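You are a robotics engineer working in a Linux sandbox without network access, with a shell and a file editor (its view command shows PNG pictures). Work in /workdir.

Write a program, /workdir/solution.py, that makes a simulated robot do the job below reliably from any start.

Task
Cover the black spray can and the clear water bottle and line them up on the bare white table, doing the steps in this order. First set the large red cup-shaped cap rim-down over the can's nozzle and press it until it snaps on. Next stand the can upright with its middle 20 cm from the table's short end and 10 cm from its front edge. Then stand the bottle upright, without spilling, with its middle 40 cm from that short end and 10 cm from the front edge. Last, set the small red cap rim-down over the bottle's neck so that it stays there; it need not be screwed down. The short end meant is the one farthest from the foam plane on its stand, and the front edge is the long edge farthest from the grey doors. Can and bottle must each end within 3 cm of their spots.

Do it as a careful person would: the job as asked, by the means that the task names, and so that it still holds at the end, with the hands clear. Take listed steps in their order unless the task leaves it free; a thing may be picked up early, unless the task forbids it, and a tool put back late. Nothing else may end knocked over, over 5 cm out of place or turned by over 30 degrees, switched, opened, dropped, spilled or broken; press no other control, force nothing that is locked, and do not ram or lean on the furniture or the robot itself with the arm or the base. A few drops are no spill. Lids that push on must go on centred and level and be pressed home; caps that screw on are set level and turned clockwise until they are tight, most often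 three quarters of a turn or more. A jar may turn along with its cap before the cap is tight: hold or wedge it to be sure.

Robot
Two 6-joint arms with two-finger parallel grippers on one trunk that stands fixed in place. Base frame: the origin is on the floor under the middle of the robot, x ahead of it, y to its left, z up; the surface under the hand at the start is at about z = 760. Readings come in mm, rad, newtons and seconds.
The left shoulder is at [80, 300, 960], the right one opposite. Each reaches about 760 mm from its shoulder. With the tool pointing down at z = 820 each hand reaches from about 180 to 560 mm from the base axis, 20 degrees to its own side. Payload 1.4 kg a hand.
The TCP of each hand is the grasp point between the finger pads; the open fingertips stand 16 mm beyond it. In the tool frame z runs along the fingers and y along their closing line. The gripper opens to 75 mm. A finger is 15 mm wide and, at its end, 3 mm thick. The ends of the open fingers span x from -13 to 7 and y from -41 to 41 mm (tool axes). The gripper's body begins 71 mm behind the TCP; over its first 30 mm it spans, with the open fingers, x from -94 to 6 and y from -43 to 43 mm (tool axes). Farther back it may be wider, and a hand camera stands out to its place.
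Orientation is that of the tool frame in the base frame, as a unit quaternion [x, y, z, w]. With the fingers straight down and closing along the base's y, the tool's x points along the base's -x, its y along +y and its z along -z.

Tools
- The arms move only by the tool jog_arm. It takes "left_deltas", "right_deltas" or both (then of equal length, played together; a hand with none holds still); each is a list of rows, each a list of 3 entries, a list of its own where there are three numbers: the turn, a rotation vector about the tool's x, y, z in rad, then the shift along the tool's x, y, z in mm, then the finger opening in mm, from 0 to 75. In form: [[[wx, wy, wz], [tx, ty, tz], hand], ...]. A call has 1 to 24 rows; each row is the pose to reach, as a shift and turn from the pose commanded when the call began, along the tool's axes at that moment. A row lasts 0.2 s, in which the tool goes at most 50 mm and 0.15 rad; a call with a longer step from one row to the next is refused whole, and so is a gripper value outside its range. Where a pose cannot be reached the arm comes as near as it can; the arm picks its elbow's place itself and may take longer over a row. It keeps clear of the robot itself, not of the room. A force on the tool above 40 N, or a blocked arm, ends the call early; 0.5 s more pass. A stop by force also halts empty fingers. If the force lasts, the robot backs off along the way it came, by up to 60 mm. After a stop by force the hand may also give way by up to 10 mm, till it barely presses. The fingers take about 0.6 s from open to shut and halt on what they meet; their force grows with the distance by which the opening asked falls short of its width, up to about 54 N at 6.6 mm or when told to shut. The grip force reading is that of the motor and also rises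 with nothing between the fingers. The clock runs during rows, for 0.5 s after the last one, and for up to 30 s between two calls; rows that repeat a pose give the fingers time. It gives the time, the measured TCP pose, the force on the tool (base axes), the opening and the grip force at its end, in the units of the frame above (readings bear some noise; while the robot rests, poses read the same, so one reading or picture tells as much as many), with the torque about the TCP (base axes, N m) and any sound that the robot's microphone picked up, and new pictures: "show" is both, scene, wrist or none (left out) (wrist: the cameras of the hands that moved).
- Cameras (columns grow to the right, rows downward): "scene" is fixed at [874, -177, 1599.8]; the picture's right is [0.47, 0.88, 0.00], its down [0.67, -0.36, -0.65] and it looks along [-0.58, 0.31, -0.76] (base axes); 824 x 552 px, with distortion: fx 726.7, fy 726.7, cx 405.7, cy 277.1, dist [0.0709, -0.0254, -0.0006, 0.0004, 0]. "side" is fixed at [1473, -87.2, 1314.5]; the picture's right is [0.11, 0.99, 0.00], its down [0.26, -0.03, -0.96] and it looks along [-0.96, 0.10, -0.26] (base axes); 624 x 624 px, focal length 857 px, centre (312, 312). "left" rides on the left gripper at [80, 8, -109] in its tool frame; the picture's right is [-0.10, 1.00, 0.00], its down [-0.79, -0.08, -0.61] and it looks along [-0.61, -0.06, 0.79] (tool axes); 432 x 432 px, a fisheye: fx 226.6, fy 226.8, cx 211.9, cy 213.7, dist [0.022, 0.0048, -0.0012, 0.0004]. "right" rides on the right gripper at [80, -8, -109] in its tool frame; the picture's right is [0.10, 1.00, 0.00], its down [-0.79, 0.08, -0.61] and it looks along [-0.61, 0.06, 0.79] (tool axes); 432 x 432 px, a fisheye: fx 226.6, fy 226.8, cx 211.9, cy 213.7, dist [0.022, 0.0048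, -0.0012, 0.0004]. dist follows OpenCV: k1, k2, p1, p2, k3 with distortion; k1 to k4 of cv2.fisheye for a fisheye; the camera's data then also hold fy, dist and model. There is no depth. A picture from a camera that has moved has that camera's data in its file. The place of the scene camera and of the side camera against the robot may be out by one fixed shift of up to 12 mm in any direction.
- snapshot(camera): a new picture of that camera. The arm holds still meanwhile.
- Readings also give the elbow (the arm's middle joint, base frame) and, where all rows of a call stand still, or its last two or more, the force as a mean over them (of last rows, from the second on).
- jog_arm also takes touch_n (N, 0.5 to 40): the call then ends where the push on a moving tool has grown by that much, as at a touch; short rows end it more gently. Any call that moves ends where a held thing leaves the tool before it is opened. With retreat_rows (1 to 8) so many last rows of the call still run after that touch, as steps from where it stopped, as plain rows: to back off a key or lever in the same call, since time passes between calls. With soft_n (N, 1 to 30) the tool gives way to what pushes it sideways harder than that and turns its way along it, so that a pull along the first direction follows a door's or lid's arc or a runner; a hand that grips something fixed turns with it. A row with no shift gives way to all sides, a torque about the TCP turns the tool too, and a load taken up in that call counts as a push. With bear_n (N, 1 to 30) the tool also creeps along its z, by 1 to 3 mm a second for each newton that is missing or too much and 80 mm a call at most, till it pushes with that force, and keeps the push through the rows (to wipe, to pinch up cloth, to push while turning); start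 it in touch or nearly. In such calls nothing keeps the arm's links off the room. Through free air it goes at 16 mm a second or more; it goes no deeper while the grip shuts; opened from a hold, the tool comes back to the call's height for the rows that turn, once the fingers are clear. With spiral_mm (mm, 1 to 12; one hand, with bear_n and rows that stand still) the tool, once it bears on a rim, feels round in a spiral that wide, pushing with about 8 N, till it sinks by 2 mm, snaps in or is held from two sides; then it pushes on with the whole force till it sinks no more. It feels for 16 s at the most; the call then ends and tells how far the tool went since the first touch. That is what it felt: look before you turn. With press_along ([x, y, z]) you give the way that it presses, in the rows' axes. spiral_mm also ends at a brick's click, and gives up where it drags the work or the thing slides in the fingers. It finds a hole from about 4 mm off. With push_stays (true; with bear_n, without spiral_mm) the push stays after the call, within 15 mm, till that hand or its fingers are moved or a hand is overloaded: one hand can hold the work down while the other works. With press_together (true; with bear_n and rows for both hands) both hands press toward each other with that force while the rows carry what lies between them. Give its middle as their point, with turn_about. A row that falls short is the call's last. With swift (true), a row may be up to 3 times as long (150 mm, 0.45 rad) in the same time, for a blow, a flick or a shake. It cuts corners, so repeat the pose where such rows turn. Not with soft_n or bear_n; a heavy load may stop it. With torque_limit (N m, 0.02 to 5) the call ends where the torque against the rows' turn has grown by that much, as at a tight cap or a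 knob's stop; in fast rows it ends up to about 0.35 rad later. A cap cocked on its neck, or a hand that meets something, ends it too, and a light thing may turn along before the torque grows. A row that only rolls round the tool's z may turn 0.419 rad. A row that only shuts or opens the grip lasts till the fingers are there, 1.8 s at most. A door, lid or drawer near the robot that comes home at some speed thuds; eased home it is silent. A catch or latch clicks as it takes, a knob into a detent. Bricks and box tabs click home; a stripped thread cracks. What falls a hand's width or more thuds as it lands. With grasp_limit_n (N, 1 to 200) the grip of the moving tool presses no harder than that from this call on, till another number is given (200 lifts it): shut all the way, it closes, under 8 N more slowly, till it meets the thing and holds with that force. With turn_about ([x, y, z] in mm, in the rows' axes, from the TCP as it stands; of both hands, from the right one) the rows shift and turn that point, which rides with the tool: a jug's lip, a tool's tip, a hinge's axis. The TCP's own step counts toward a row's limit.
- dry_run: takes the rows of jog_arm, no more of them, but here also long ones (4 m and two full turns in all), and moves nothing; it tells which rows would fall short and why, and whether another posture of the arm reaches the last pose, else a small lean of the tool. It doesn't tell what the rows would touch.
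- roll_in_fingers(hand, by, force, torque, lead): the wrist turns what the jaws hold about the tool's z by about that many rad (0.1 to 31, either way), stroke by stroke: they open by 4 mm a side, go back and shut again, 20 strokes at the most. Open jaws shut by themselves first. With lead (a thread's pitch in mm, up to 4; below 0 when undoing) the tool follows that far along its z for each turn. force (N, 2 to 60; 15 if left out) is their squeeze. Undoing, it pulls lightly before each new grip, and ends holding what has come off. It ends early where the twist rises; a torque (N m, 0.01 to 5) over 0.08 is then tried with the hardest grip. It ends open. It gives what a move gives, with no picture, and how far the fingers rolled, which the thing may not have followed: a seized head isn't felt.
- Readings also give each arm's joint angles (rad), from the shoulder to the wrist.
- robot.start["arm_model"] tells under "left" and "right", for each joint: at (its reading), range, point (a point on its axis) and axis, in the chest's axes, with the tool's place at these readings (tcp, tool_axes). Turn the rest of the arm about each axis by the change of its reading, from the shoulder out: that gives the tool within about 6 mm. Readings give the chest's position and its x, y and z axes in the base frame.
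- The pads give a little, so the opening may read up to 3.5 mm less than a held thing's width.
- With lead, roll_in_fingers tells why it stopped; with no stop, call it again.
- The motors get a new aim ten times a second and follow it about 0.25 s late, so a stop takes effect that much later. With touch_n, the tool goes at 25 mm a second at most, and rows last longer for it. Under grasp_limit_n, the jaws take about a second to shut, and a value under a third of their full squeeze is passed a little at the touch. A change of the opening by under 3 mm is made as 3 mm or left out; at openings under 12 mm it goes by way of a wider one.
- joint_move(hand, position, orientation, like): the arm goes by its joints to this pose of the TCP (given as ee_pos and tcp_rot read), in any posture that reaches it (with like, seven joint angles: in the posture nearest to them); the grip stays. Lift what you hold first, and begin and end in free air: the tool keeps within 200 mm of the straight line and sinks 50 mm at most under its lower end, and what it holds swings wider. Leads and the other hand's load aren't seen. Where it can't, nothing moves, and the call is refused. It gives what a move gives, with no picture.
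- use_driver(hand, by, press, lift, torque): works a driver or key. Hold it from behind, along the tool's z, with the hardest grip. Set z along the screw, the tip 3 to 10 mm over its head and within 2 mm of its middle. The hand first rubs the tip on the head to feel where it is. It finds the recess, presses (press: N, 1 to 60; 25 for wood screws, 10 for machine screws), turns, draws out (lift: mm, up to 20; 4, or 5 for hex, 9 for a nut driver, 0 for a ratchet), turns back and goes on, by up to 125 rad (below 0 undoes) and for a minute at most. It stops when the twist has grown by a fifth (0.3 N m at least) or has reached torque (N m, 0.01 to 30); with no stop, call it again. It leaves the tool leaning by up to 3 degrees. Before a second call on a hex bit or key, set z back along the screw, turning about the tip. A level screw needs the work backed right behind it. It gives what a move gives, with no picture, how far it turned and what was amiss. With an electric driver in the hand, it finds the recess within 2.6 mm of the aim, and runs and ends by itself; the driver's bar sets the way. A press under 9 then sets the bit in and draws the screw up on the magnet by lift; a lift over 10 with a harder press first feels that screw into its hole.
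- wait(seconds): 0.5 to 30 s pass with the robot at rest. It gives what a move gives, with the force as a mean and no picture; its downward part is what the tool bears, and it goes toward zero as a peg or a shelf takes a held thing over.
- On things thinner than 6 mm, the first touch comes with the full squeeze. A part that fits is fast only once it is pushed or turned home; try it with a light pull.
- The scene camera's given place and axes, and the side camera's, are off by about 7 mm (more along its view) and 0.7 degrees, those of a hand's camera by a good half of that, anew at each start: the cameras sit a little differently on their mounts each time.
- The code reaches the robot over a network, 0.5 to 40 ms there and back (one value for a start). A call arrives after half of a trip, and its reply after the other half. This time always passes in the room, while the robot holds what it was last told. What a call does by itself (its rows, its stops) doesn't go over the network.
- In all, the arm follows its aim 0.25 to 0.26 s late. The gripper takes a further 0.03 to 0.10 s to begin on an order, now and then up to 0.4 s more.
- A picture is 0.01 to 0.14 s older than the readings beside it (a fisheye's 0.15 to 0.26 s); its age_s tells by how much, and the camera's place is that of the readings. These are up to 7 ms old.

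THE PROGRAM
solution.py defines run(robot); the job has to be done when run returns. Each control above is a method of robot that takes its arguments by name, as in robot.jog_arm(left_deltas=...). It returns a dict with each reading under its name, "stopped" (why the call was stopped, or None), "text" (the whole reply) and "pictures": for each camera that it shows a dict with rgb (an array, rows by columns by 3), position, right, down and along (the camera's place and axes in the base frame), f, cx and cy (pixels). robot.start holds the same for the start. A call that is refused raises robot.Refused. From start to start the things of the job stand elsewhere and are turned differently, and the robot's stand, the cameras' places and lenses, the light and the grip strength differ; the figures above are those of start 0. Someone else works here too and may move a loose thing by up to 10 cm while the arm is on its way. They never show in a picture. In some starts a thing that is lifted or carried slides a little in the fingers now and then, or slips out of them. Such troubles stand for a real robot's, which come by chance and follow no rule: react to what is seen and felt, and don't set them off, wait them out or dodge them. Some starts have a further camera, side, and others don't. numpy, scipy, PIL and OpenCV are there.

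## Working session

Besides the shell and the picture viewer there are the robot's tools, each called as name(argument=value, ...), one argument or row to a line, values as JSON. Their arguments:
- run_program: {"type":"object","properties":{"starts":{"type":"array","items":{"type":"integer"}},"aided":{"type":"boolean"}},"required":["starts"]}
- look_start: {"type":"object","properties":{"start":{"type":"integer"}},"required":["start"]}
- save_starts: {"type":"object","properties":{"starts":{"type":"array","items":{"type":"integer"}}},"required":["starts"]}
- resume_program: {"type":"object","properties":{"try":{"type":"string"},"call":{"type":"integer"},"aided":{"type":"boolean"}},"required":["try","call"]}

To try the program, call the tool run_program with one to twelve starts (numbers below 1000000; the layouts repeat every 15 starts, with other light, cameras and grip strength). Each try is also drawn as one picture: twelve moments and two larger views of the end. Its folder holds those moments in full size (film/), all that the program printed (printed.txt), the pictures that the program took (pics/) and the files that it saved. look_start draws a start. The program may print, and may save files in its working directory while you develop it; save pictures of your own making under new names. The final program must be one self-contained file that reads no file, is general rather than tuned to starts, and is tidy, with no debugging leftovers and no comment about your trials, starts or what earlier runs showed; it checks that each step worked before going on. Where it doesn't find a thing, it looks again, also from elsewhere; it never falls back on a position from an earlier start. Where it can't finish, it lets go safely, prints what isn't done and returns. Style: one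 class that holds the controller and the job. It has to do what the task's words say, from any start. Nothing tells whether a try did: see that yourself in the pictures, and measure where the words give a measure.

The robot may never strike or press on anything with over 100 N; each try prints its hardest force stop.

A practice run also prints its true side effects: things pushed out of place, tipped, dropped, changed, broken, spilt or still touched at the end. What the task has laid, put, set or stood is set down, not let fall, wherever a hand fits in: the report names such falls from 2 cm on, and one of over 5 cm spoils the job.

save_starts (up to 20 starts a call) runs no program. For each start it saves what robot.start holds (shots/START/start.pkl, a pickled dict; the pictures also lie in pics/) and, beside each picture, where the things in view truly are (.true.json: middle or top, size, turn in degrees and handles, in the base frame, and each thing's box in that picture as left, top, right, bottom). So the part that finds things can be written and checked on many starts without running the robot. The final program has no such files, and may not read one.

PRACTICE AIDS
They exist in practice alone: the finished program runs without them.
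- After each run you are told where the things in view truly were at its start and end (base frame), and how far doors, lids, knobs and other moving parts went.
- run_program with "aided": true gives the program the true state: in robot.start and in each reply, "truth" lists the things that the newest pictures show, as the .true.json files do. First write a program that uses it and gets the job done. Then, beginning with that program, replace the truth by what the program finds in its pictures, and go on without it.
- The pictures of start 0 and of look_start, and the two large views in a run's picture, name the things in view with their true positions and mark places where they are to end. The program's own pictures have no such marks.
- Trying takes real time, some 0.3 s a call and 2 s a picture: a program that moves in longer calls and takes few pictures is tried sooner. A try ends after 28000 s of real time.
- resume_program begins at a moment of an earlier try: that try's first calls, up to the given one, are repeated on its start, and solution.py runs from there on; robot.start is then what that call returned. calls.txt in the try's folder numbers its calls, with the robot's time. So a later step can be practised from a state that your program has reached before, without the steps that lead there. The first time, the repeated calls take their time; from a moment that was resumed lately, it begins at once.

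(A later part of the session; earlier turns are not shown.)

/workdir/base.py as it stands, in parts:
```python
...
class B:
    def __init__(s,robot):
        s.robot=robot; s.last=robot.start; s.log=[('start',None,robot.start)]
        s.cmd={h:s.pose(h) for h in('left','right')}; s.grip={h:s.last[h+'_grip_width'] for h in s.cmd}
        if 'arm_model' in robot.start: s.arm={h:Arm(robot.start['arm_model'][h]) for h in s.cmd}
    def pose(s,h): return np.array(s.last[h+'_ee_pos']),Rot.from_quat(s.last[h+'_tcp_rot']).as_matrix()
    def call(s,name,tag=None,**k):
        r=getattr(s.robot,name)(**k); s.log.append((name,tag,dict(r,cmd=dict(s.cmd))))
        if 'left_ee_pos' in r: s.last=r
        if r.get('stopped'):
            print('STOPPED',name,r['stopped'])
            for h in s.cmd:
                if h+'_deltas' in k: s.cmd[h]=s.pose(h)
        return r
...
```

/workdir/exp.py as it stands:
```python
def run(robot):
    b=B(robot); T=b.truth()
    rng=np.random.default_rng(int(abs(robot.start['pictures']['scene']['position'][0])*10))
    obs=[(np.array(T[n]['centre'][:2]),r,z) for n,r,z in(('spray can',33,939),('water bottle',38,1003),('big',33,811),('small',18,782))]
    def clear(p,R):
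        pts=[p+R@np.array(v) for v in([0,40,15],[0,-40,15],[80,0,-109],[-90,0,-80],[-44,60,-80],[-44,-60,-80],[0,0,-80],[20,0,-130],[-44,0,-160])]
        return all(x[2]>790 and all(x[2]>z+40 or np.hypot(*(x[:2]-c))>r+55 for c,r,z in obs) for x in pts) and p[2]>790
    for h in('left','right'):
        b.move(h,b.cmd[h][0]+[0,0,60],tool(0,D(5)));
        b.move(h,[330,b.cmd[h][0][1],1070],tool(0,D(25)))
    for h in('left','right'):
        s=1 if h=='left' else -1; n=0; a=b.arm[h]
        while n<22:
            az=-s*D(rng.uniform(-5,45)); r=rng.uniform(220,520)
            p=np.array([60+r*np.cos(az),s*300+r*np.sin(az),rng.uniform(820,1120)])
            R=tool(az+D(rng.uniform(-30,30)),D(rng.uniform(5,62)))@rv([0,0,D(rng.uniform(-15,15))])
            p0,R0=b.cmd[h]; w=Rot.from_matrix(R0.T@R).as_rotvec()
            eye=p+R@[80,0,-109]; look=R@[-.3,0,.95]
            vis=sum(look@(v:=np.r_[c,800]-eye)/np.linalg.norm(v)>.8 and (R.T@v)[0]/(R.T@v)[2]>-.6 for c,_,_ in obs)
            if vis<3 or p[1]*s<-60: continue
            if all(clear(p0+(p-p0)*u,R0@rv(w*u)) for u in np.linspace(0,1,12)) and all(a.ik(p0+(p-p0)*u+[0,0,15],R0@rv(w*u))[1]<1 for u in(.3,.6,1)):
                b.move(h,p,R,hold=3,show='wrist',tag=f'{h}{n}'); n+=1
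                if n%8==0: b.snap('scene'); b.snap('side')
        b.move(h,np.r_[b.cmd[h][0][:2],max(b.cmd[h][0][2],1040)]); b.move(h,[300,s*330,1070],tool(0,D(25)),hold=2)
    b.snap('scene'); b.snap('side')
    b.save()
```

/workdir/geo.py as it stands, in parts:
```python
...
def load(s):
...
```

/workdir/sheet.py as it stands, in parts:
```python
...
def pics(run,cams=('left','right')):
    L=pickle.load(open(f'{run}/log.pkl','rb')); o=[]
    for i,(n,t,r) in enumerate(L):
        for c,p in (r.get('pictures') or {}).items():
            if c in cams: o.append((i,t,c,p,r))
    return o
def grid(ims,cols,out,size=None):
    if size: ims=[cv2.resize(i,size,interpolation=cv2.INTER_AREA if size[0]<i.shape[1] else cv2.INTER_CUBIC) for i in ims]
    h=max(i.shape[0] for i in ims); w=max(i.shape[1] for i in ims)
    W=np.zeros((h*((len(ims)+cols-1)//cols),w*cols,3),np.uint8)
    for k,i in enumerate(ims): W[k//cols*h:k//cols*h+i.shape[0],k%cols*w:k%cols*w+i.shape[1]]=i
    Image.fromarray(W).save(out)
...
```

```bash
cd /workdir
cat > vis.py <<'E'
import cv2
import numpy as np
from types import SimpleNamespace as NS
from scipy.spatial.transform import Rotation as Rot
UP=np.array([0,0,1.])
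def rv(v): return cv2.Rodrigues(np.asarray(v,float))[0]
def unit(v): return v/(np.linalg.norm(v,axis=-1,keepdims=True)+1e-12)
def make_view(pic):
    rgb=pic['rgb'].astype(np.float32)
    lum=rgb.mean(2); sat=rgb.max(2)-rgb.min(2)
    ok=(rgb.max(2)<250)&(sat<.35*lum)
    ok&=lum>=np.percentile(lum[ok],60)
    white=np.median(rgb[ok],axis=0); rgb=rgb*(white.mean()/white)
    r,g,b=rgb[...,0],rgb[...,1],rgb[...,2]
    R=Rot.from_matrix(np.array([pic['right'],pic['down'],pic['along']]).T).as_matrix()
    return NS(pos=np.array(pic['position'],float),R=R,f=np.array([pic['f'],pic.get('fy',pic['f'])]),c=np.array([pic['cx'],pic['cy']]),
        dist=pic.get('dist'),fisheye=pic.get('model')=='fisheye',size=np.array(lum.shape[::-1]),
        ch=dict(red=r-1.6*g+.6*b,teal=(g+b)/2-r,lum=rgb.mean(2)),rgb=pic['rgb'])
def project(v,X):
    c=(X-v.pos)@v.R; x,y,z=c[...,0],c[...,1],c[...,2]; k=v.dist
    if v.fisheye:
        r=np.hypot(x,y)+1e-9; t=np.arctan2(r,z); t2=t*t
        s=t*(1+t2*(k[0]+t2*(k[1]+t2*(k[2]+t2*k[3]))))/r
        a,b,ok=x*s,y*s,t<1.03
    else:
        a,b=x/np.maximum(z,1),y/np.maximum(z,1); r2=a*a+b*b; ok=(z>1)&(r2<1.2)
        if k is not None:
            g=1+r2*(k[0]+r2*(k[1]+r2*k[4]))
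            a,b=a*g+2*k[2]*a*b+k[3]*(r2+2*a*a),b*g+k[2]*(r2+2*b*b)+2*k[3]*a*b
    uv=np.stack([a,b],-1)*v.f+v.c
    return uv,ok&(uv>2).all(-1)&(uv<v.size-3).all(-1)
def sample(img,uv):
    m=uv.reshape(-1,uv.shape[-2],2).astype(np.float32)
    return cv2.remap(img,m,None,cv2.INTER_LINEAR,borderMode=cv2.BORDER_REPLICATE).reshape(uv.shape[:-1])
# (kind, channel, radius, z0, z1 / sign, rounding)
SHAPES=dict(
 big=[('top','red',33,51,2.5),('bottom','red',33,0,.5),('side','red',33,2,47)],
 small=[('top','red',17.5,22,1.5),('bottom','red',17.5,0,.5),('side','red',17.5,1,20)],
 can=[('upper','red',33,146.5,0),('side','red',33,134,145),('lower','dark',32.5,1.5,0),('side','dark',33,4,14)],
 bottle=[('upper','red',17.3,225,.5),('lower','red',17.3,220.5,.5),('side','red',17.3,221.5,224),('upper','teal',38,131,0),('side','teal',38,123,130),('lower','dark',38,16,0),('side','dark',38,17,24)])
def outline(parts,pos,axis,eye,px):
    d=eye-pos; h=d@axis; e1=unit(d-h*axis); e2=np.cross(axis,e1); dist=d@e1
    X,N,ids=[],[],[]
    for i,(kind,ch,r,a,b) in enumerate(parts):
        lim=np.arccos(min(r/max(dist,1),1)); scale=px/np.linalg.norm(d-a*axis)
        if kind=='side':
            n=int(np.clip((b-a)*scale*dist/np.linalg.norm(d-a*axis)/2.5,1,20)); z=a+(b-a)*(np.arange(n)+.5)/n
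            for s in(1,-1):
                rad=np.cos(lim)*e1+s*np.sin(lim)*e2
                X.append(pos+r*rad+z[:,None]*axis); N.append(np.tile(rad,(n,1))); ids+=[i]*n
            continue
        s=1 if kind in('top','upper') else -1
        far=kind in('top','bottom') and s*(h-a)>0
        mid,half=(np.pi,np.pi-lim) if far else (0,lim)
        n=int(np.clip(2*half*r*scale/3,5,40)); phi=mid+half*((np.arange(n)+.5)*2/n-1)*(1 if kind in('top','bottom') else .88)
        rad=np.cos(phi)[:,None]*e1+np.sin(phi)[:,None]*e2
        P=pos+(r-b)*rad+(a-s*b)*axis
        n3=unit(np.cross(P-eye,np.cross(axis,rad))); n3*=np.sign(n3@axis*s)[:,None]
        X.append(P+b*n3); N.append(n3); ids+=[i]*n
    return np.vstack(X),np.vstack(N),np.array(ids)
def lin(v,X,N):
    """pixel place, pixel normal and pixel shift along it per mm"""
    uv,ok=project(v,X)
    T=np.cross(N,unit(X-v.pos)); t=unit(project(v,X+.1*T)[0]-uv); n=np.stack([t[:,1],-t[:,0]],1)
    k=((project(v,X+.1*N)[0]-uv)*n).sum(1)/.1
    return uv,n*np.sign(k)[:,None],np.abs(k)[:,None]*N,ok
def edges(v,uv,n,chs,reach):
    s=np.arange(-reach-3,reach+3.01,.5); t=np.stack([n[:,1],-n[:,0]],1)
    d=np.zeros(len(uv)); good=np.zeros(len(uv),bool)
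    for ch in set(chs):
        m=chs==ch
        pts=uv[m,None]+s[None,:,None]*n[m,None]
        def prof(c): return sum(sample(v.ch[c],pts+k*t[m,None]) for k in(-1,0,1))/3
        lum=prof('lum'); p={'dark':-lum,'lum':lum}.get(ch); p=prof(ch) if p is None else p
        drop=p[:,:-4]+p[:,1:-3]-p[:,3:-1]-p[:,4:]
        drop=drop[:,4:-4]/2; ss=s[6:-6]
        j=np.argmax(drop*(1-.3*(ss/reach)**2),1); i=np.arange(len(j))
        for _ in range(2):
            j=np.clip(j,1,len(ss)-2); j=j+np.argmax(np.stack([drop[i,j-1],drop[i,j],drop[i,j+1]]),0)-1
        inner=(j>0)&(j<len(ss)-1); j=np.clip(j,1,len(ss)-2)
        a,b,c=drop[i,j-1],drop[i,j],drop[i,j+1]
        d[m]=ss[j]+.25*np.clip((a-c)/np.minimum(a-2*b+c,-1e-6),-1,1)
        pin,pout,lin_,lout=p[i,j+3],p[i,j+10],lum[i,j+3],lum[i,j+10]
        if ch=='red': g=(pin>.2*lin_+4)&(pout<.55*pin)
        elif ch=='teal': g=(pin>.15*lin_+4)&(pout<.7*pin)
        elif ch=='dark': g=lin_<.72*lout
        else: g=lout<.72*lin_
        good[m]=g&inner&(b>4)
    return d,good
E
cat > cal.py <<'E'
from vis import *
import pickle,glob,sys
import kin
def truthof(L):
    o={}
    for n,t,r in L:
        for t in r.get('truth') or []:
            n={'spray can':'can','water bottle':'bottle'}.get(t['name'],t['name'])
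            if n=='lid': n='big' if t['size'][0]>50 else 'small'
            o.setdefault(n,np.array(t.get('centre',t.get('top'))))
    o['corner']=o['tablet'][:2]+[189-565,15+913]
    return o
TAB=dict(dx=0,dy=0,rho=10,yaw=0)
def table(corner,eye):
    x0,y0=corner+[TAB['dx'],TAB['dy']]; rho=TAB['rho']
    a=np.arange(70,900,12.); b=np.arange(70,800,12.)
    P=np.vstack([np.c_[a*0+x0+rho,y0-a,a*0+760-rho],np.c_[x0+b,b*0+y0-rho,b*0+760-rho]])
    ids=np.r_[a*0,b*0+1].astype(int); T=np.array([[0,1,0],[1,0,0.]])[ids]; out=np.array([[-1,0,0],[0,1,0.]])[ids]
    N=unit(np.cross(P-eye,T)); N*=np.sign((N*out).sum(1))[:,None]
    return P+rho*N,N,ids
def hidden(X,eye,T,me):
    h=np.zeros(len(X),bool)
    for n,r,z in(('can',34,930),('bottle',39,950),('big',34,812),('small',18,783)):
        if n==me: continue
        d=X-eye; u=np.clip(((T[n][:2]-eye[:2])@d[:,:2].T)/(d[:,:2]**2).sum(1),0,1)
        c=eye+u[:,None]*d; e=np.hypot(*(c[:,:2]-T[n][:2]).T)
        h|=(e<r+2)&(c[:,2]-np.abs(d[:,2])/np.hypot(*d[:,:2].T)*np.sqrt(np.maximum((r+2)**2-e*e,0))<z)
    return h
def fingermask(uv,name):
    u=uv[:,0] if name=='left' else 432-uv[:,0]; w=uv[:,1]
    if name not in('left','right'): return np.zeros(len(uv),bool)
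    return ((w>280)&(u>60)&(u<380))|((u<175)&(u>150-(w-178)*.85)&(w>178))|((u>260)&(u<290+(w-170)*.9)&(w>170))
def feats(v,T,name,reach,use=('can','bottle','big','small','table')):
    o=[]
    for k in use:
        if k=='table': X,N,ids=table(T['corner'],v.pos); chs=np.array(['lum']*len(X))
        else:
            X,N,ids=outline(SHAPES[k],np.r_[T[k][:2],760],UP,v.pos,v.f[0]); chs=np.array([p[1] for p in SHAPES[k]])[ids]
        uv,n,g,ok=lin(v,X,N); ok&=~hidden(X,v.pos,T,k)&~fingermask(uv,name)
        if ok.sum()<3: continue
        X,N,ids,chs,uv,n,g=(a[ok] for a in(X,N,ids,chs,uv,n,g))
        d,good=edges(v,uv,n,chs,reach)
        o.append(NS(k=k,X=X,N=N,ids=ids,uv=uv,n=n,g=g,d=d,good=good))
    return o
def solve(v,T,name,reaches=(25,25,15,10,6,4,3,3,3)):
    for reach in reaches:
        F=feats(v,T,name,reach)
        if not F: return None
        H=np.vstack([-np.c_[f.g,np.cross(f.X-v.pos,f.g)][f.good] for f in F]); d=np.concatenate([f.d[f.good] for f in F])
        w0=np.concatenate([np.full(f.good.sum(),.3 if f.k=='table' and reach<5 else 1) for f in F])
        x=np.zeros(6)
        for it in range(8):
            w=w0/(1+((d-H@x)/(reach*(.6 if it<3 else .2)))**2)
            A=(H*w[:,None]).T@H+np.diag([.01]*3+[100]*3)*(reach/3)**2; x=np.linalg.solve(A,(H*w[:,None]).T@d)
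        v.pos=v.pos+x[:3]; v.R=rv(x[3:])@v.R
    F=feats(v,T,name,3)
    return F,A
def draw(v,F,z=2):
    im=cv2.resize(v.rgb,None,fx=z,fy=z,interpolation=cv2.INTER_CUBIC)
    for f in F:
        for uv,n,d,g in zip(f.uv,f.n,f.d,f.good):
            p=((uv+.5)*z-.5).round().astype(int); cv2.circle(im,tuple(p),1,(0,255,0) if g and abs(d)<1 else (255,255,0) if g else (255,0,255),-1)
    return im
if __name__=='__main__':
    out=[]
    for run in sorted(glob.glob('runs/010_*')):
        L=pickle.load(open(run+'/log.pkl','rb')); T=truthof(L); last=None
        for n,tag,r in L:
            if 'left_ee_pos' in r: last=r
            for name,pic in (r.get('pictures') or {}).items():
                v=make_view(pic); v.pos0,v.R0=v.pos,v.R
                s=solve(v,T,name)
                if s is None: continue
                F,A=s; q=np.mean(np.concatenate([f.good&(np.abs(f.d)<1.2) for f in F if f.k!='table'] or [[0]]))
                out.append(NS(run=run,name=name,tag=tag,v=v,F=F,A=A,q=q,T=T,model=L[0][2]['arm_model'],r={k:x for k,x in last.items() if k not in('pictures','text','truth')}))
    pickle.dump(out,open('cal.pkl','wb'))
    print(len(out),np.percentile([o.q for o in out],[5,10,25,50,75,90]))
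E
time python cal.py; python - <<'E'
from cal import *; from sheet import grid
o=pickle.load(open('cal.pkl','rb'))
w=[x for x in o if x.name in('left','right')]
grid([draw(x.v,x.F)[:560] for x in w[5::75][:4]],2,'v/a.png')
E
```

```text
464 [0.50659091 0.52720356 0.5675026  0.63253528 0.69709702 0.75779727]
real	0m56.381s
user	0m51.936s
sys	0m3.991s
```

View /workdir/v/a.png

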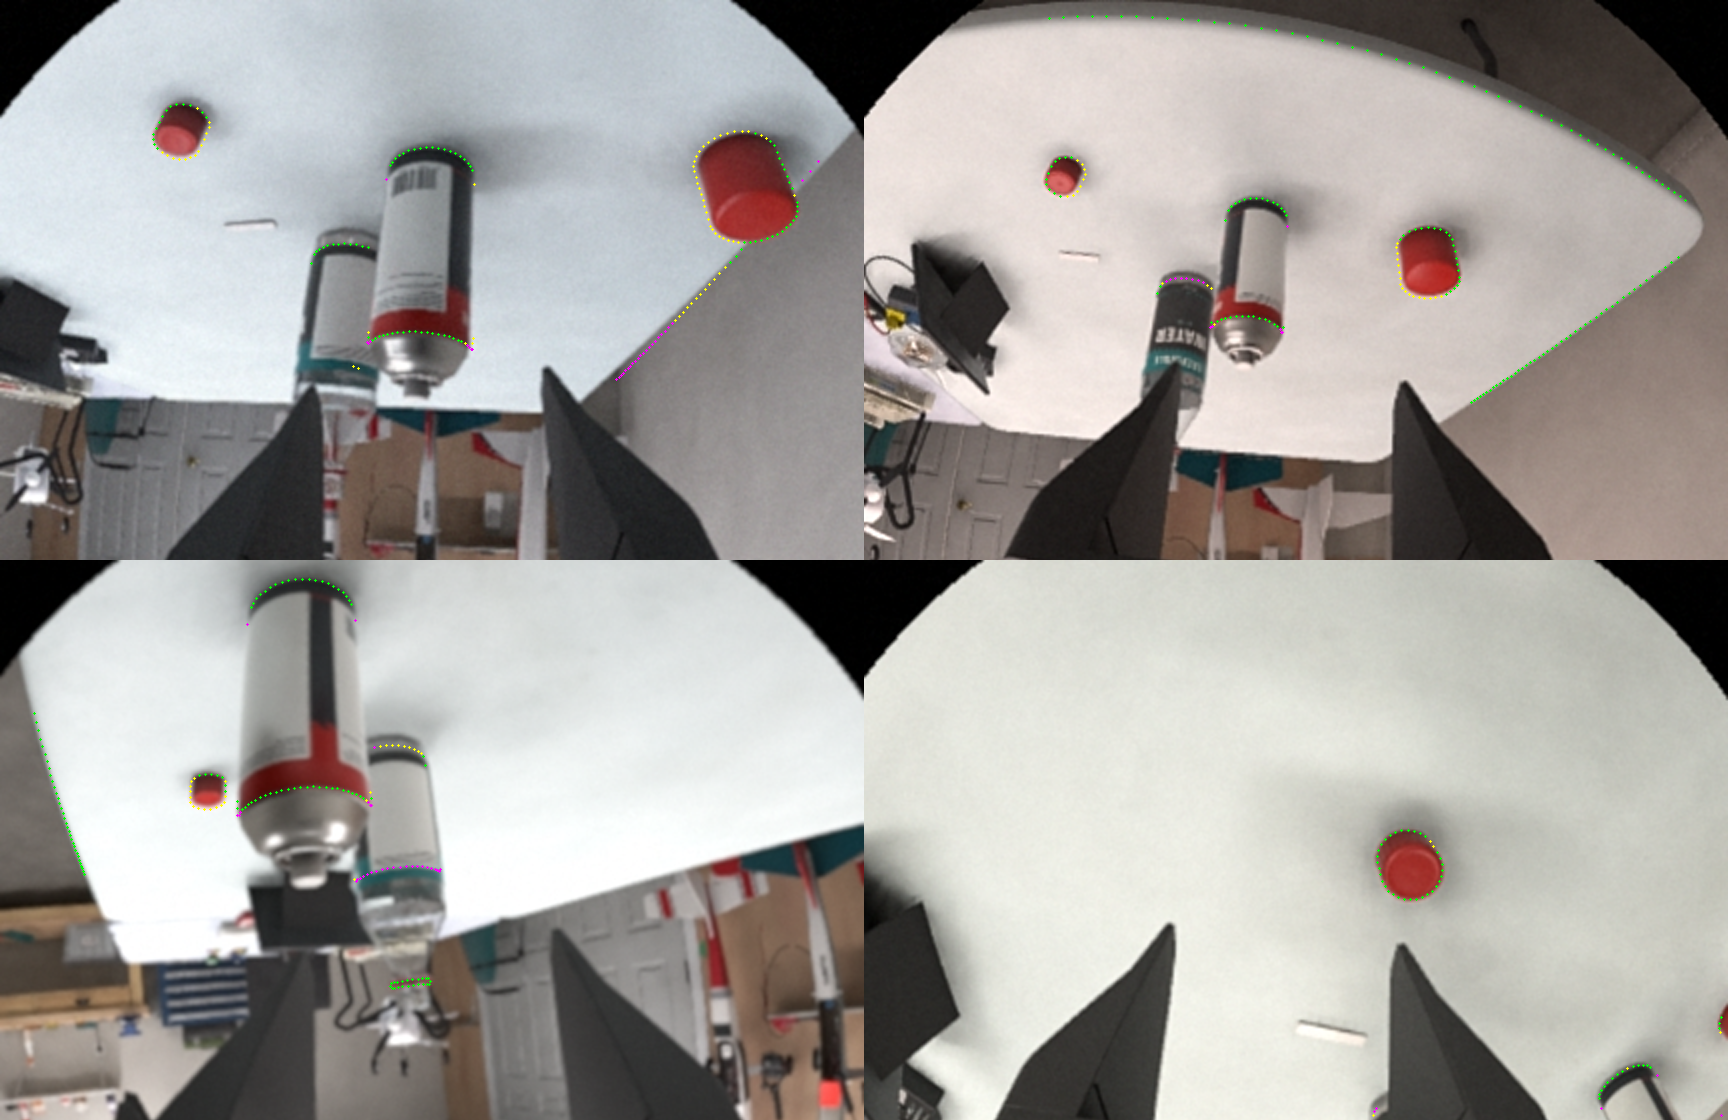

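```bash
cd /workdir; cat > shapefit.py <<'E'
from cal import *
import vis,cal
np.set_printoptions(precision=2,suppress=True,linewidth=170)
def shapefit(O,reach=4):
    keys={}
    def K(k): return keys.setdefault(k,len(keys))
    blocks=[]
    for o in O:
        F=feats(o.v,o.T,o.name,reach); rows=[]
        for f in F:
            for i in np.where(f.good)[0]:
                g=f.g[i]; e={}
                if f.k=='table':
                    e[K(('table',f.ids[i],'out'))]=g@[[-1,0,0],[0,1,0]][f.ids[i]]; e[K(('table',f.ids[i],'z'))]=g[2]
                    e[K(('table',f.ids[i],'rho'))]=np.linalg.norm(g)
                    e[K(('table',f.ids[i],'yaw'))]=g@np.cross(UP,f.X[i]-np.r_[o.T['corner'],760])/1000
                    ch='lum'
                else:
                    part=SHAPES[f.k][f.ids[i]]; ch=part[1]; rad=unit(np.r_[f.X[i][:2]-o.T[f.k][:2],0])
                    e[K((f.k,'r' if f.k in('big','small') else ch+' r'))]=g@rad
                    if part[0]!='side': e[K((f.k,f.ids[i],'z'))]=g[2]
                    if part[0]=='top': e[K((f.k,f.ids[i],'rho'))]=np.linalg.norm(g)-g@rad-g[2]
                    e[K((o.run,f.k,0))]=g[0]; e[K((o.run,f.k,1))]=g[1]
                e[K(('bias',ch,o.v.fisheye))]=1
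                rows.append((e,-np.r_[g,np.cross(f.X[i]-o.v.pos,g)],f.d[i],.2 if f.k=='table' else 1))
        if len(rows)>30: blocks.append(rows)
    n=len(keys); B=[]
    for rows in blocks:
        S=np.zeros((len(rows),n))
        for i,r in enumerate(rows):
            for j,x in r[0].items(): S[i,j]=x
        B.append([S,np.array([r[1] for r in rows]),np.array([r[2] for r in rows]),np.array([r[3] for r in rows]),np.ones(len(rows))])
    pri=np.array([300 if str(k[0]).startswith('runs') else 3000 if k in(('big',1,'z'),('small',1,'z')) else .1 for k in keys])
    for it in range(6):
        A=np.diag(pri).astype(float); y=np.zeros(n); keep=[]
        for S,H,d,w0,w in B:
            W=(w*w0)[:,None]; M=np.linalg.inv((H*W).T@H+np.diag([.001]*3+[10]*3)); C=(S*W).T@H
            A+=(S*W).T@S-C@M@C.T; y+=(S*W).T@d-C@M@((H*W).T@d); keep.append((M,W))
        x=np.linalg.solve(A,y); res=[]
        for b,(M,W) in zip(B,keep):
            S,H,d=b[:3]; r=d-S@x; r-=H@M@((H*W).T@r); b[4]=1/(1+(r/.5)**2); res.append(r)
    print('mad',np.median(np.abs(np.concatenate(res))))
    print({k:round(float(x[j]),2) for k,j in sorted(keys.items(),key=lambda a:str(a[0])) if not str(k[0]).startswith('runs')})
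if __name__=='__main__':
    O=pickle.load(open('cal.pkl','rb'))[::2]
    SHAPES['bottle'][3]=('upper','teal',38,138,0); SHAPES['bottle'][4]=('side','teal',38,130,136)
    shapefit(O,5)
    for o in O:
        rgb=255*(o.v.rgb/255.)**2.2; p=dict(rgb=rgb,position=o.v.pos,right=o.v.R[:,0],down=o.v.R[:,1],along=o.v.R[:,2],f=1,cx=1,cy=1)
        o.v.ch=make_view(p).ch
    shapefit(O,5)
E
sed -i 's/np.int64//' shapefit.py; time python shapefit.py | sed 's/np.int64//g'
```

```text
mad 0.14112010786423534
{('bias', 'dark', False): -0.03, ('bias', 'dark', True): -0.02, ('bias', 'lum', False): -0.2, ('bias', 'lum', True): -0.19, ('bias', 'red', False): -0.0, ('bias', 'red', True): -0.23, ('bias', 'teal', False): 0.19, ('bias', 'teal', True): 0.41, ('big', 'r'): -1.31, ('big', (0), 'rho'): 2.19, ('big', (0), 'z'): 0.45, ('big', (1), 'z'): 0.0, ('bottle', 'dark r'): 0.09, ('bottle', 'red r'): -0.44, ('bottle', 'teal r'): -0.51, ('bottle', (0), 'z'): -0.81, ('bottle', (1), 'z'): -2.55, ('bottle', (3), 'z'): 0.83, ('bottle', (5), 'z'): 7.01, ('can', 'dark r'): -0.69, ('can', 'red r'): -2.27, ('can', (0), 'z'): -1.98, ('can', (2), 'z'): 2.45, ('small', 'r'): -1.23, ('small', (0), 'rho'): -1.33, ('small', (0), 'z'): -0.88, ('small', (1), 'z'): -0.0, ('table', (0), 'out'): 5.16, ('table', (0), 'rho'): -6.28, ('table', (0), 'yaw'): -0.35, ('table', (0), 'z'): 5.13, ('table', (1), 'out'): -0.36, ('table', (1), 'rho'): 1.02, ('table', (1), 'yaw'): -0.56, ('table', (1), 'z'): 0.18}
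mad 0.16568450953927716
{('bias', 'dark', False): -0.16, ('bias', 'dark', True): 0.04, ('bias', 'lum', False): -0.3, ('bias', 'lum', True): -0.24, ('bias', 'red', False): 0.9, ('bias', 'red', True): 0.86, ('bias', 'teal', False): 0.19, ('bias', 'teal', True): 0.53, ('big', 'r'): -1.31, ('big', (0), 'rho'): 1.42, ('big', (0), 'z'): 0.9, ('big', (1), 'z'): -0.0, ('bottle', 'dark r'): 0.61, ('bottle', 'red r'): -0.36, ('bottle', 'teal r'): 0.47, ('bottle', (0), 'z'): -0.79, ('bottle', (1), 'z'): -0.64, ('bottle', (3), 'z'): 3.17, ('bottle', (5), 'z'): 7.91, ('can', 'dark r'): -1.21, ('can', 'red r'): -1.66, ('can', (0), 'z'): -0.87, ('can', (2), 'z'): 0.19, ('small', 'r'): -0.9, ('small', (0), 'rho'): 0.36, ('small', (0), 'z'): 0.74, ('small', (1), 'z'): 0.0, ('table', (0), 'out'): 7.22, ('table', (0), 'rho'): -9.69, ('table', (0), 'yaw'): -0.91, ('table', (0), 'z'): 7.98, ('table', (1), 'out'): 0.09, ('table', (1), 'rho'): -0.59, ('table', (1), 'yaw'): -1.64, ('table', (1), 'z'): 2.99}
real	0m17.161s
user	0m16.993s
sys	0m1.109s
```

```bash
cd /workdir; python - <<'E'
import re
s=open('vis.py').read()
a=s.index('SHAPES=dict('); b=s.index('def outline')
s=s[:a]+"""SHAPES=dict(
 big=[('top','red',31.7,51.2,4),('bottom','red',31.7,0,.5),('side','red',31.7,2,46)],
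 small=[('top','red',16.3,21.3,1),('bottom','red',16.3,0,.5),('side','red',16.3,1,20)],
 can=[('upper','red',31.3,144.8,0),('side','red',31.3,133,143),('lower','dark',32,3,0),('side','dark',32,4,14)],
 bottle=[('upper','red',16.9,224.2,.5),('lower','red',16.9,218.5,.5),('side','red',16.9,219.5,223),('upper','teal',37.8,140,0),('side','teal',37.8,130,138),('lower','dark',38,23,0),('side','dark',38,24,31)])
"""+s[b:]
open('vis.py','w').write(s)
s=open('shapefit.py').read()
s=s[:s.index("if __name__")]+"""if __name__=='__main__':
    O=pickle.load(open('cal.pkl','rb'))
    for o in O: solve(o.v,o.T,o.name,(6,4,3))
    pickle.dump(O,open('cal.pkl','wb'))
    shapefit(O,3)
"""
open('shapefit.py','w').write(s)
E
python shapefit.py | sed 's/np.int64//g'; python - <<'E'
from cal import *; from sheet import grid
O=pickle.load(open('cal.pkl','rb'))
# unwrapped side views: radius x height through the axis
ims=[]
for k,H in(('can',190),('bottle',255),('big',60),('small',30)):
    c=[]
    for o in O:
        if not o.v.fisheye: continue
        p=np.r_[o.T[k][:2],760]; d=o.v.pos-p; dist=np.hypot(*d[:2]); 
        uv,ok=project(o.v,np.array([p,p+[0,0,H-10]]))
        if ok.all() and not fingermask(uv,o.name).any() and not hidden(np.array([p+[0,0,H*.6]]),o.v.pos,o.T,k).any(): c.append((dist*(1+2*abs(d[2]-H*.7)/dist),o,p,unit(np.r_[d[:2],0])))
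    c.sort(key=lambda a:a[0])
    for _,o,p,e1 in c[:3]:
        s=3.2 if H>100 else 9; e2=np.cross(UP,e1)
        zz=(H-np.arange(840)/s); rr=(np.arange(300 if H>100 else 640)-(150 if H>100 else 320))/s
        if H<100: continue
        X=p+zz[:,None,None]*UP+rr[None,:,None]*e2
        uv,ok=project(o.v,X); im=cv2.remap(o.v.rgb,uv.astype(np.float32),None,cv2.INTER_CUBIC)
        for z in range(0,H,20): cv2.putText(im,f'-{z}',(0,int((H-z)*s)+4),0,.4,(255,255,0),1)
        for r in(-38,-33,33,38): im[::4,int(150+r*s)]=(0,255,0)
        ims.append(im)
grid(ims,6,'v/a.png')
E
```

```text
mad 0.12999091334859708
{('bias', 'dark', False): -0.19, ('bias', 'dark', True): -0.06, ('bias', 'lum', False): -0.14, ('bias', 'lum', True): -0.11, ('bias', 'red', False): 0.14, ('bias', 'red', True): -0.1, ('bias', 'teal', False): 0.29, ('bias', 'teal', True): 0.24, ('big', 'r'): -0.18, ('big', (0), 'rho'): 0.51, ('big', (0), 'z'): -0.26, ('big', (1), 'z'): 0.0, ('bottle', 'dark r'): 0.3, ('bottle', 'red r'): -0.09, ('bottle', 'teal r'): -0.05, ('bottle', (0), 'z'): -0.86, ('bottle', (1), 'z'): -0.25, ('bottle', (3), 'z'): -0.94, ('bottle', (5), 'z'): -0.36, ('can', 'dark r'): 0.12, ('can', 'red r'): -0.26, ('can', (0), 'z'): -0.42, ('can', (2), 'z'): 1.12, ('small', 'r'): -0.11, ('small', (0), 'rho'): 0.39, ('small', (0), 'z'): 0.02, ('small', (1), 'z'): -0.0, ('table', (0), 'out'): 4.28, ('table', (0), 'rho'): -5.71, ('table', (0), 'yaw'): -0.36, ('table', (0), 'z'): 4.97, ('table', (1), 'out'): 0.26, ('table', (1), 'rho'): 0.02, ('table', (1), 'yaw'): -0.33, ('table', (1), 'z'): 0.49}
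```

View /workdir/v/a.png

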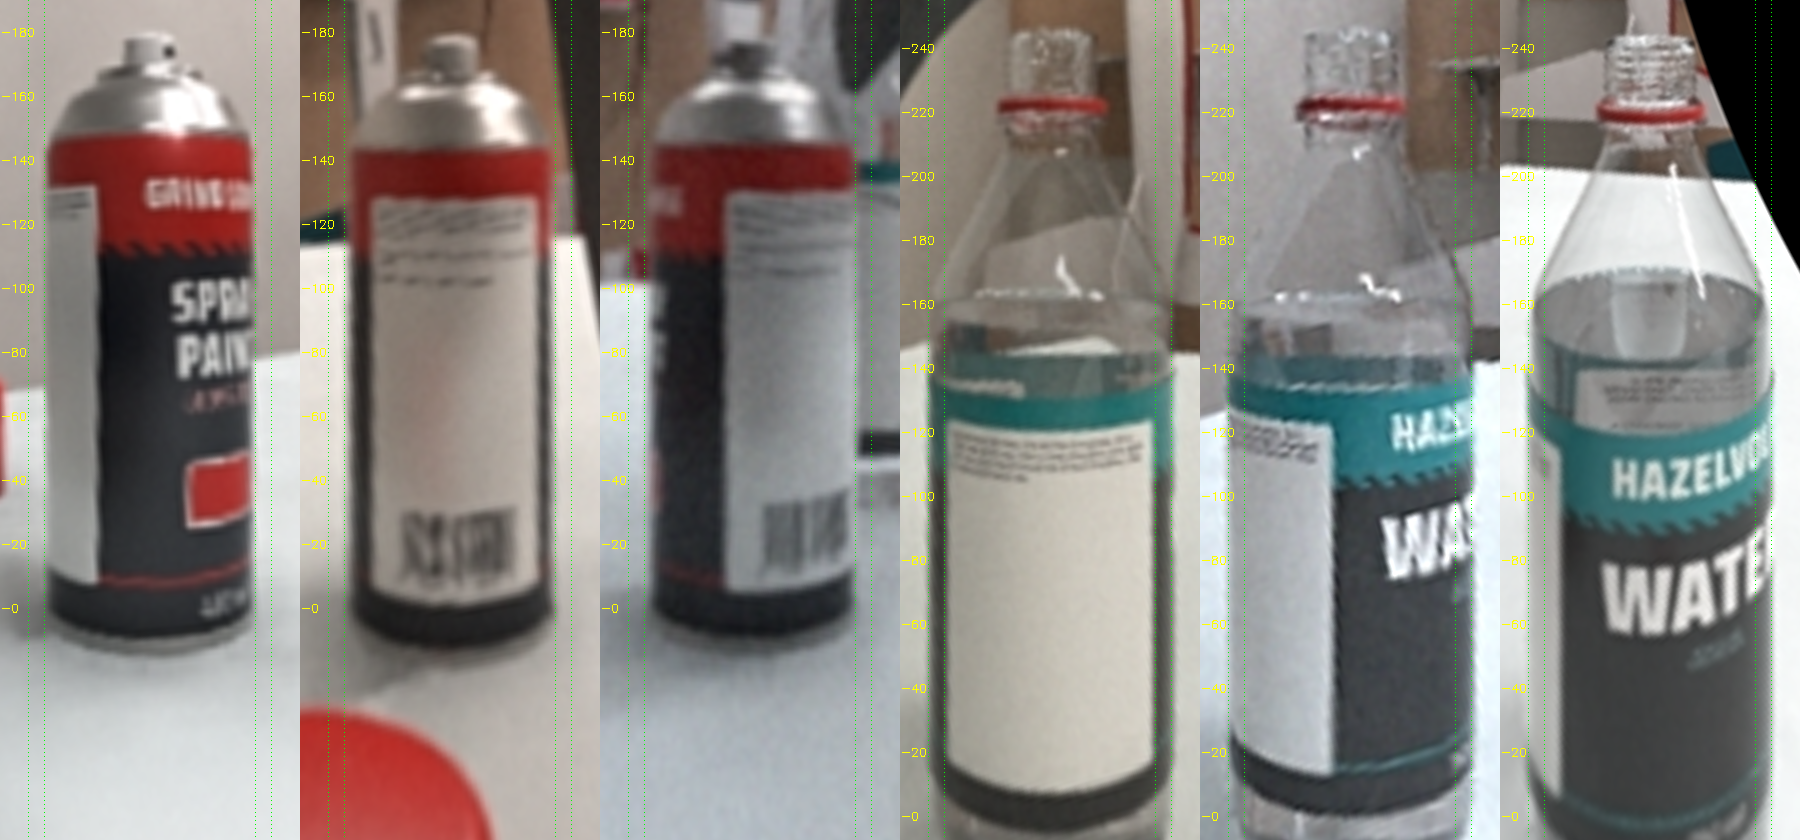

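```bash
cd /workdir; python - <<'E'
s=open('vis.py').read()
a=s.index('SHAPES=dict('); b=s.index('def outline')
s=s[:a]+"""SHAPES=dict(
 big=[('top','red',31.45,50.9,4.5),('bottom','red',31.45,0,.5),('side','red',31.45,2,46)],
 small=[('top','red',16.15,21.3,1.4),('bottom','red',16.15,0,.5),('side','red',16.15,1,20)],
 can=[('upper','red',31,144.3,0),('side','red',31,133,143),('lower','dark',32.1,4.1,0),('side','dark',32.1,5,14)],
 bottle=[('upper','red',16.75,223.3,.5),('lower','red',16.75,218.3,.5),('side','red',16.75,219.3,222.3),('upper','teal',37.9,139.2,0),('side','teal',37.9,128,137),('lower','dark',38.2,22.6,0),('side','dark',38.2,24,31)])
"""+s[b:]
open('vis.py','w').write(s)
E
cat > armfit.py <<'E'
from cal import *
import kin
np.set_printoptions(precision=2,suppress=True,linewidth=190)
O=pickle.load(open('cal.pkl','rb'))
for o in O:
    s=solve(o.v,o.T,o.name,(3,3))
    if s: o.F,o.A=s
    o.q=np.mean(np.concatenate([f.good&(np.abs(f.d)<1.0) for f in o.F if f.k!='table'] or [[0]]))
pickle.dump(O,open('cal.pkl','wb'))
print(np.percentile([o.q for o in O],[5,10,25,50,75,90]))
for o in O:
    if o.name in('scene','side') and o.r['t']==0: print(o.run[9:],o.name,round(o.q,2),o.v.pos-o.v.pos0,np.degrees(Rot.from_matrix(o.v.R@o.v.R0.T).as_rotvec()),np.sqrt(np.diag(np.linalg.inv(o.A)))[:3]*.4)
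for o in O[:30]:
    if o.name=='left':
        p=np.array(o.r['left_ee_pos']); dR=o.v.R@o.v.R0.T; Rt=Rot.from_quat(o.r['left_tcp_rot']).as_matrix()
        print(round(o.q,2),np.array(o.r['left_joint angles'])[[0,1,3,4,5,6]],o.v.pos+dR@(p-o.v.pos0)-p,np.degrees(Rt.T@Rot.from_matrix(dR).as_rotvec()),np.sqrt(np.diag(np.linalg.inv(o.A)))[:3].max().round(1)*.4)
E
python armfit.py
```

```text
[0.8  0.83 0.88 0.92 0.95 0.97]
start0 scene 0.86 [ 6.36  3.41 -3.58] [-0.07  0.18 -0.01] [0.29 0.32 0.48]
start0 side 0.97 [ 6.59 -0.1  -0.38] [ 0.21  0.16 -0.06] [0.44 0.56 0.36]
start16 scene 0.91 [-1.08  4.29  9.94] [-0.32  0.07  0.05] [0.7  0.8  0.48]
start16 side 0.95 [-6.82 -5.81 -4.19] [0.12 0.08 0.29] [0.29 0.32 0.2 ]
start20 scene 0.81 [  2.02 -10.93   1.57] [0.48 0.18 0.16] [0.44 0.53 0.34]
start20 side 0.94 [ 0.31 -7.49  1.42] [-0.05 -0.47  0.11] [0.26 0.28 0.2 ]
start24 scene 0.93 [0.86 4.63 1.2 ] [-0.15 -0.19  0.44] [0.5  0.73 0.38]
start24 side 0.96 [7.22 2.71 5.2 ] [-0.05  0.09 -0.21] [0.48 0.61 0.42]
start27 scene 0.9 [ 4.49 -5.05 -4.53] [ 0.78  0.14 -0.37] [0.25 0.34 0.32]
start27 side 0.96 [ 6.66 -7.18  7.18] [ 0.05 -0.17  0.06] [0.89 1.25 0.72]
start3 scene 0.79 [-14.91   1.66  -0.84] [-1.2   0.03  0.37] [0.98 1.33 0.78]
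start3 side 0.93 [-6.79  2.06  4.24] [0.05 0.14 0.28] [0.27 0.45 0.27]
start4 scene 0.9 [ 0.39 -6.2  13.84] [-0.24 -0.22 -0.06] [0.67 0.32 0.41]
start4 side 0.96 [8.06 2.91 3.59] [ 0.11 -0.17 -0.26] [0.36 0.58 0.32]
start8 scene 0.93 [ 2.12 -7.95  6.87] [-0.03  0.2  -0.58] [0.24 0.24 0.28]
start8 side 0.93 [-2.39 -6.85  0.08] [ 0.27  0.08 -0.57] [0.24 0.32 0.22]
0.96 [ 0.01  0.47  1.63  1.05  1.58 -0.  ] [ 0.88 -0.65  2.76] [ 0.31 -0.9  -0.3 ] 0.5599999999999999
0.81 [-0.04 -0.69  3.04 -0.13  1.06 -0.59] [-3.29  2.41 -1.16] [-0.24 -1.7   0.79] 0.76
0.8 [ 0.62 -0.7   2.22  0.85  1.72 -0.03] [-7.7   0.88  1.17] [-0.18 -1.4   0.2 ] 0.9199999999999999
0.92 [-0.23 -0.63  2.64  0.26  0.86 -0.34] [-3.95  1.24  3.  ] [ 0.12 -0.86  0.17] 0.68
0.97 [ 0.59 -0.14  2.11  0.47  1.86  0.5 ] [-3.02 -1.37  2.5 ] [ 0.25 -0.91 -0.22] 0.44000000000000006
0.88 [0.28 0.38 1.02 1.38 1.63 0.18] [-1.88 -3.57  3.61] [ 0.01 -0.78 -0.25] 0.5599999999999999
0.85 [ 0.39 -0.28  1.9   0.8   1.55 -0.21] [-3.75  0.86  3.64] [-0.27 -0.62 -0.26] 0.5599999999999999
0.85 [-0.16 -0.45  2.09  0.64  1.13 -0.2 ] [-5.11  0.31  3.84] [ 0.09 -0.9  -0.18] 0.7200000000000001
0.96 [-0.12 -0.27  2.51 -0.13  1.16 -0.17] [-3.7   1.2   3.71] [-0.07 -0.8  -0.33] 0.36000000000000004
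0.88 [ 0.43 -0.24  1.7   1.13  1.88  0.55] [-2.78 -3.27  4.29] [ 0.26 -0.84 -0.51] 0.68
0.98 [ 0.59 -0.62  2.84 -0.1   1.97  0.23] [-3.05 -0.27  2.48] [ 0.22 -0.93 -0.22] 0.5599999999999999
0.96 [ 0.82 -0.48  2.87 -0.15  2.11  0.4 ] [-2.77  0.13  1.87] [ 0.2  -1.02 -0.14] 0.68
0.94 [ 0.41 -0.43  2.19  0.56  1.8   0.26] [-3.54 -2.26  3.75] [ 0.32 -0.83 -0.24] 0.52
0.91 [-0.13 -0.5   2.19  0.68  1.11 -0.47] [-4.69  0.64  3.88] [-0.15 -0.81 -0.08] 0.8
0.96 [ 0.53 -0.48  2.43  0.16  1.67  0.15] [-4.43  0.38  2.97] [ 0.12 -0.75 -0.06] 0.44000000000000006
0.94 [ 0.64 -0.57  2.18  0.69  2.05  0.39] [-4.42 -2.39  3.04] [ 0.22 -0.92 -0.24] 0.5599999999999999
0.85 [0.64 0.1  1.54 0.9  1.72 0.1 ] [-3.84 -1.62  2.38] [-0.11 -0.64 -0.07] 0.44000000000000006
0.84 [ 0.69  0.6   1.05  1.17  1.47 -0.16] [-1.83  0.48  0.57] [-0.7  -0.35 -0.18] 0.32000000000000006
0.86 [ 0.25 -0.31  2.    0.95  1.23 -0.47] [-3.86  1.34  3.71] [-0.36 -0.67  0.1 ] 1.08
0.88 [0.66 0.07 1.48 1.04 1.7  0.47] [-2.4  -2.3   1.89] [-0.05 -0.85 -0.25] 0.5599999999999999
0.96 [-0.13 -0.23  2.33  0.33  1.13 -0.43] [-2.57  0.52  3.47] [-0.12 -0.72 -0.14] 0.68
0.7 [ 0.47 -0.44  1.76  1.25  1.26 -0.69] [-4.62  1.84  5.36] [-0.62 -0.06 -0.09] 1.08
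0.9 [0.78 0.08 1.25 1.37 1.61 0.07] [-4.13 -1.24  2.3 ] [-0.4  -0.59  0.02] 0.8
```

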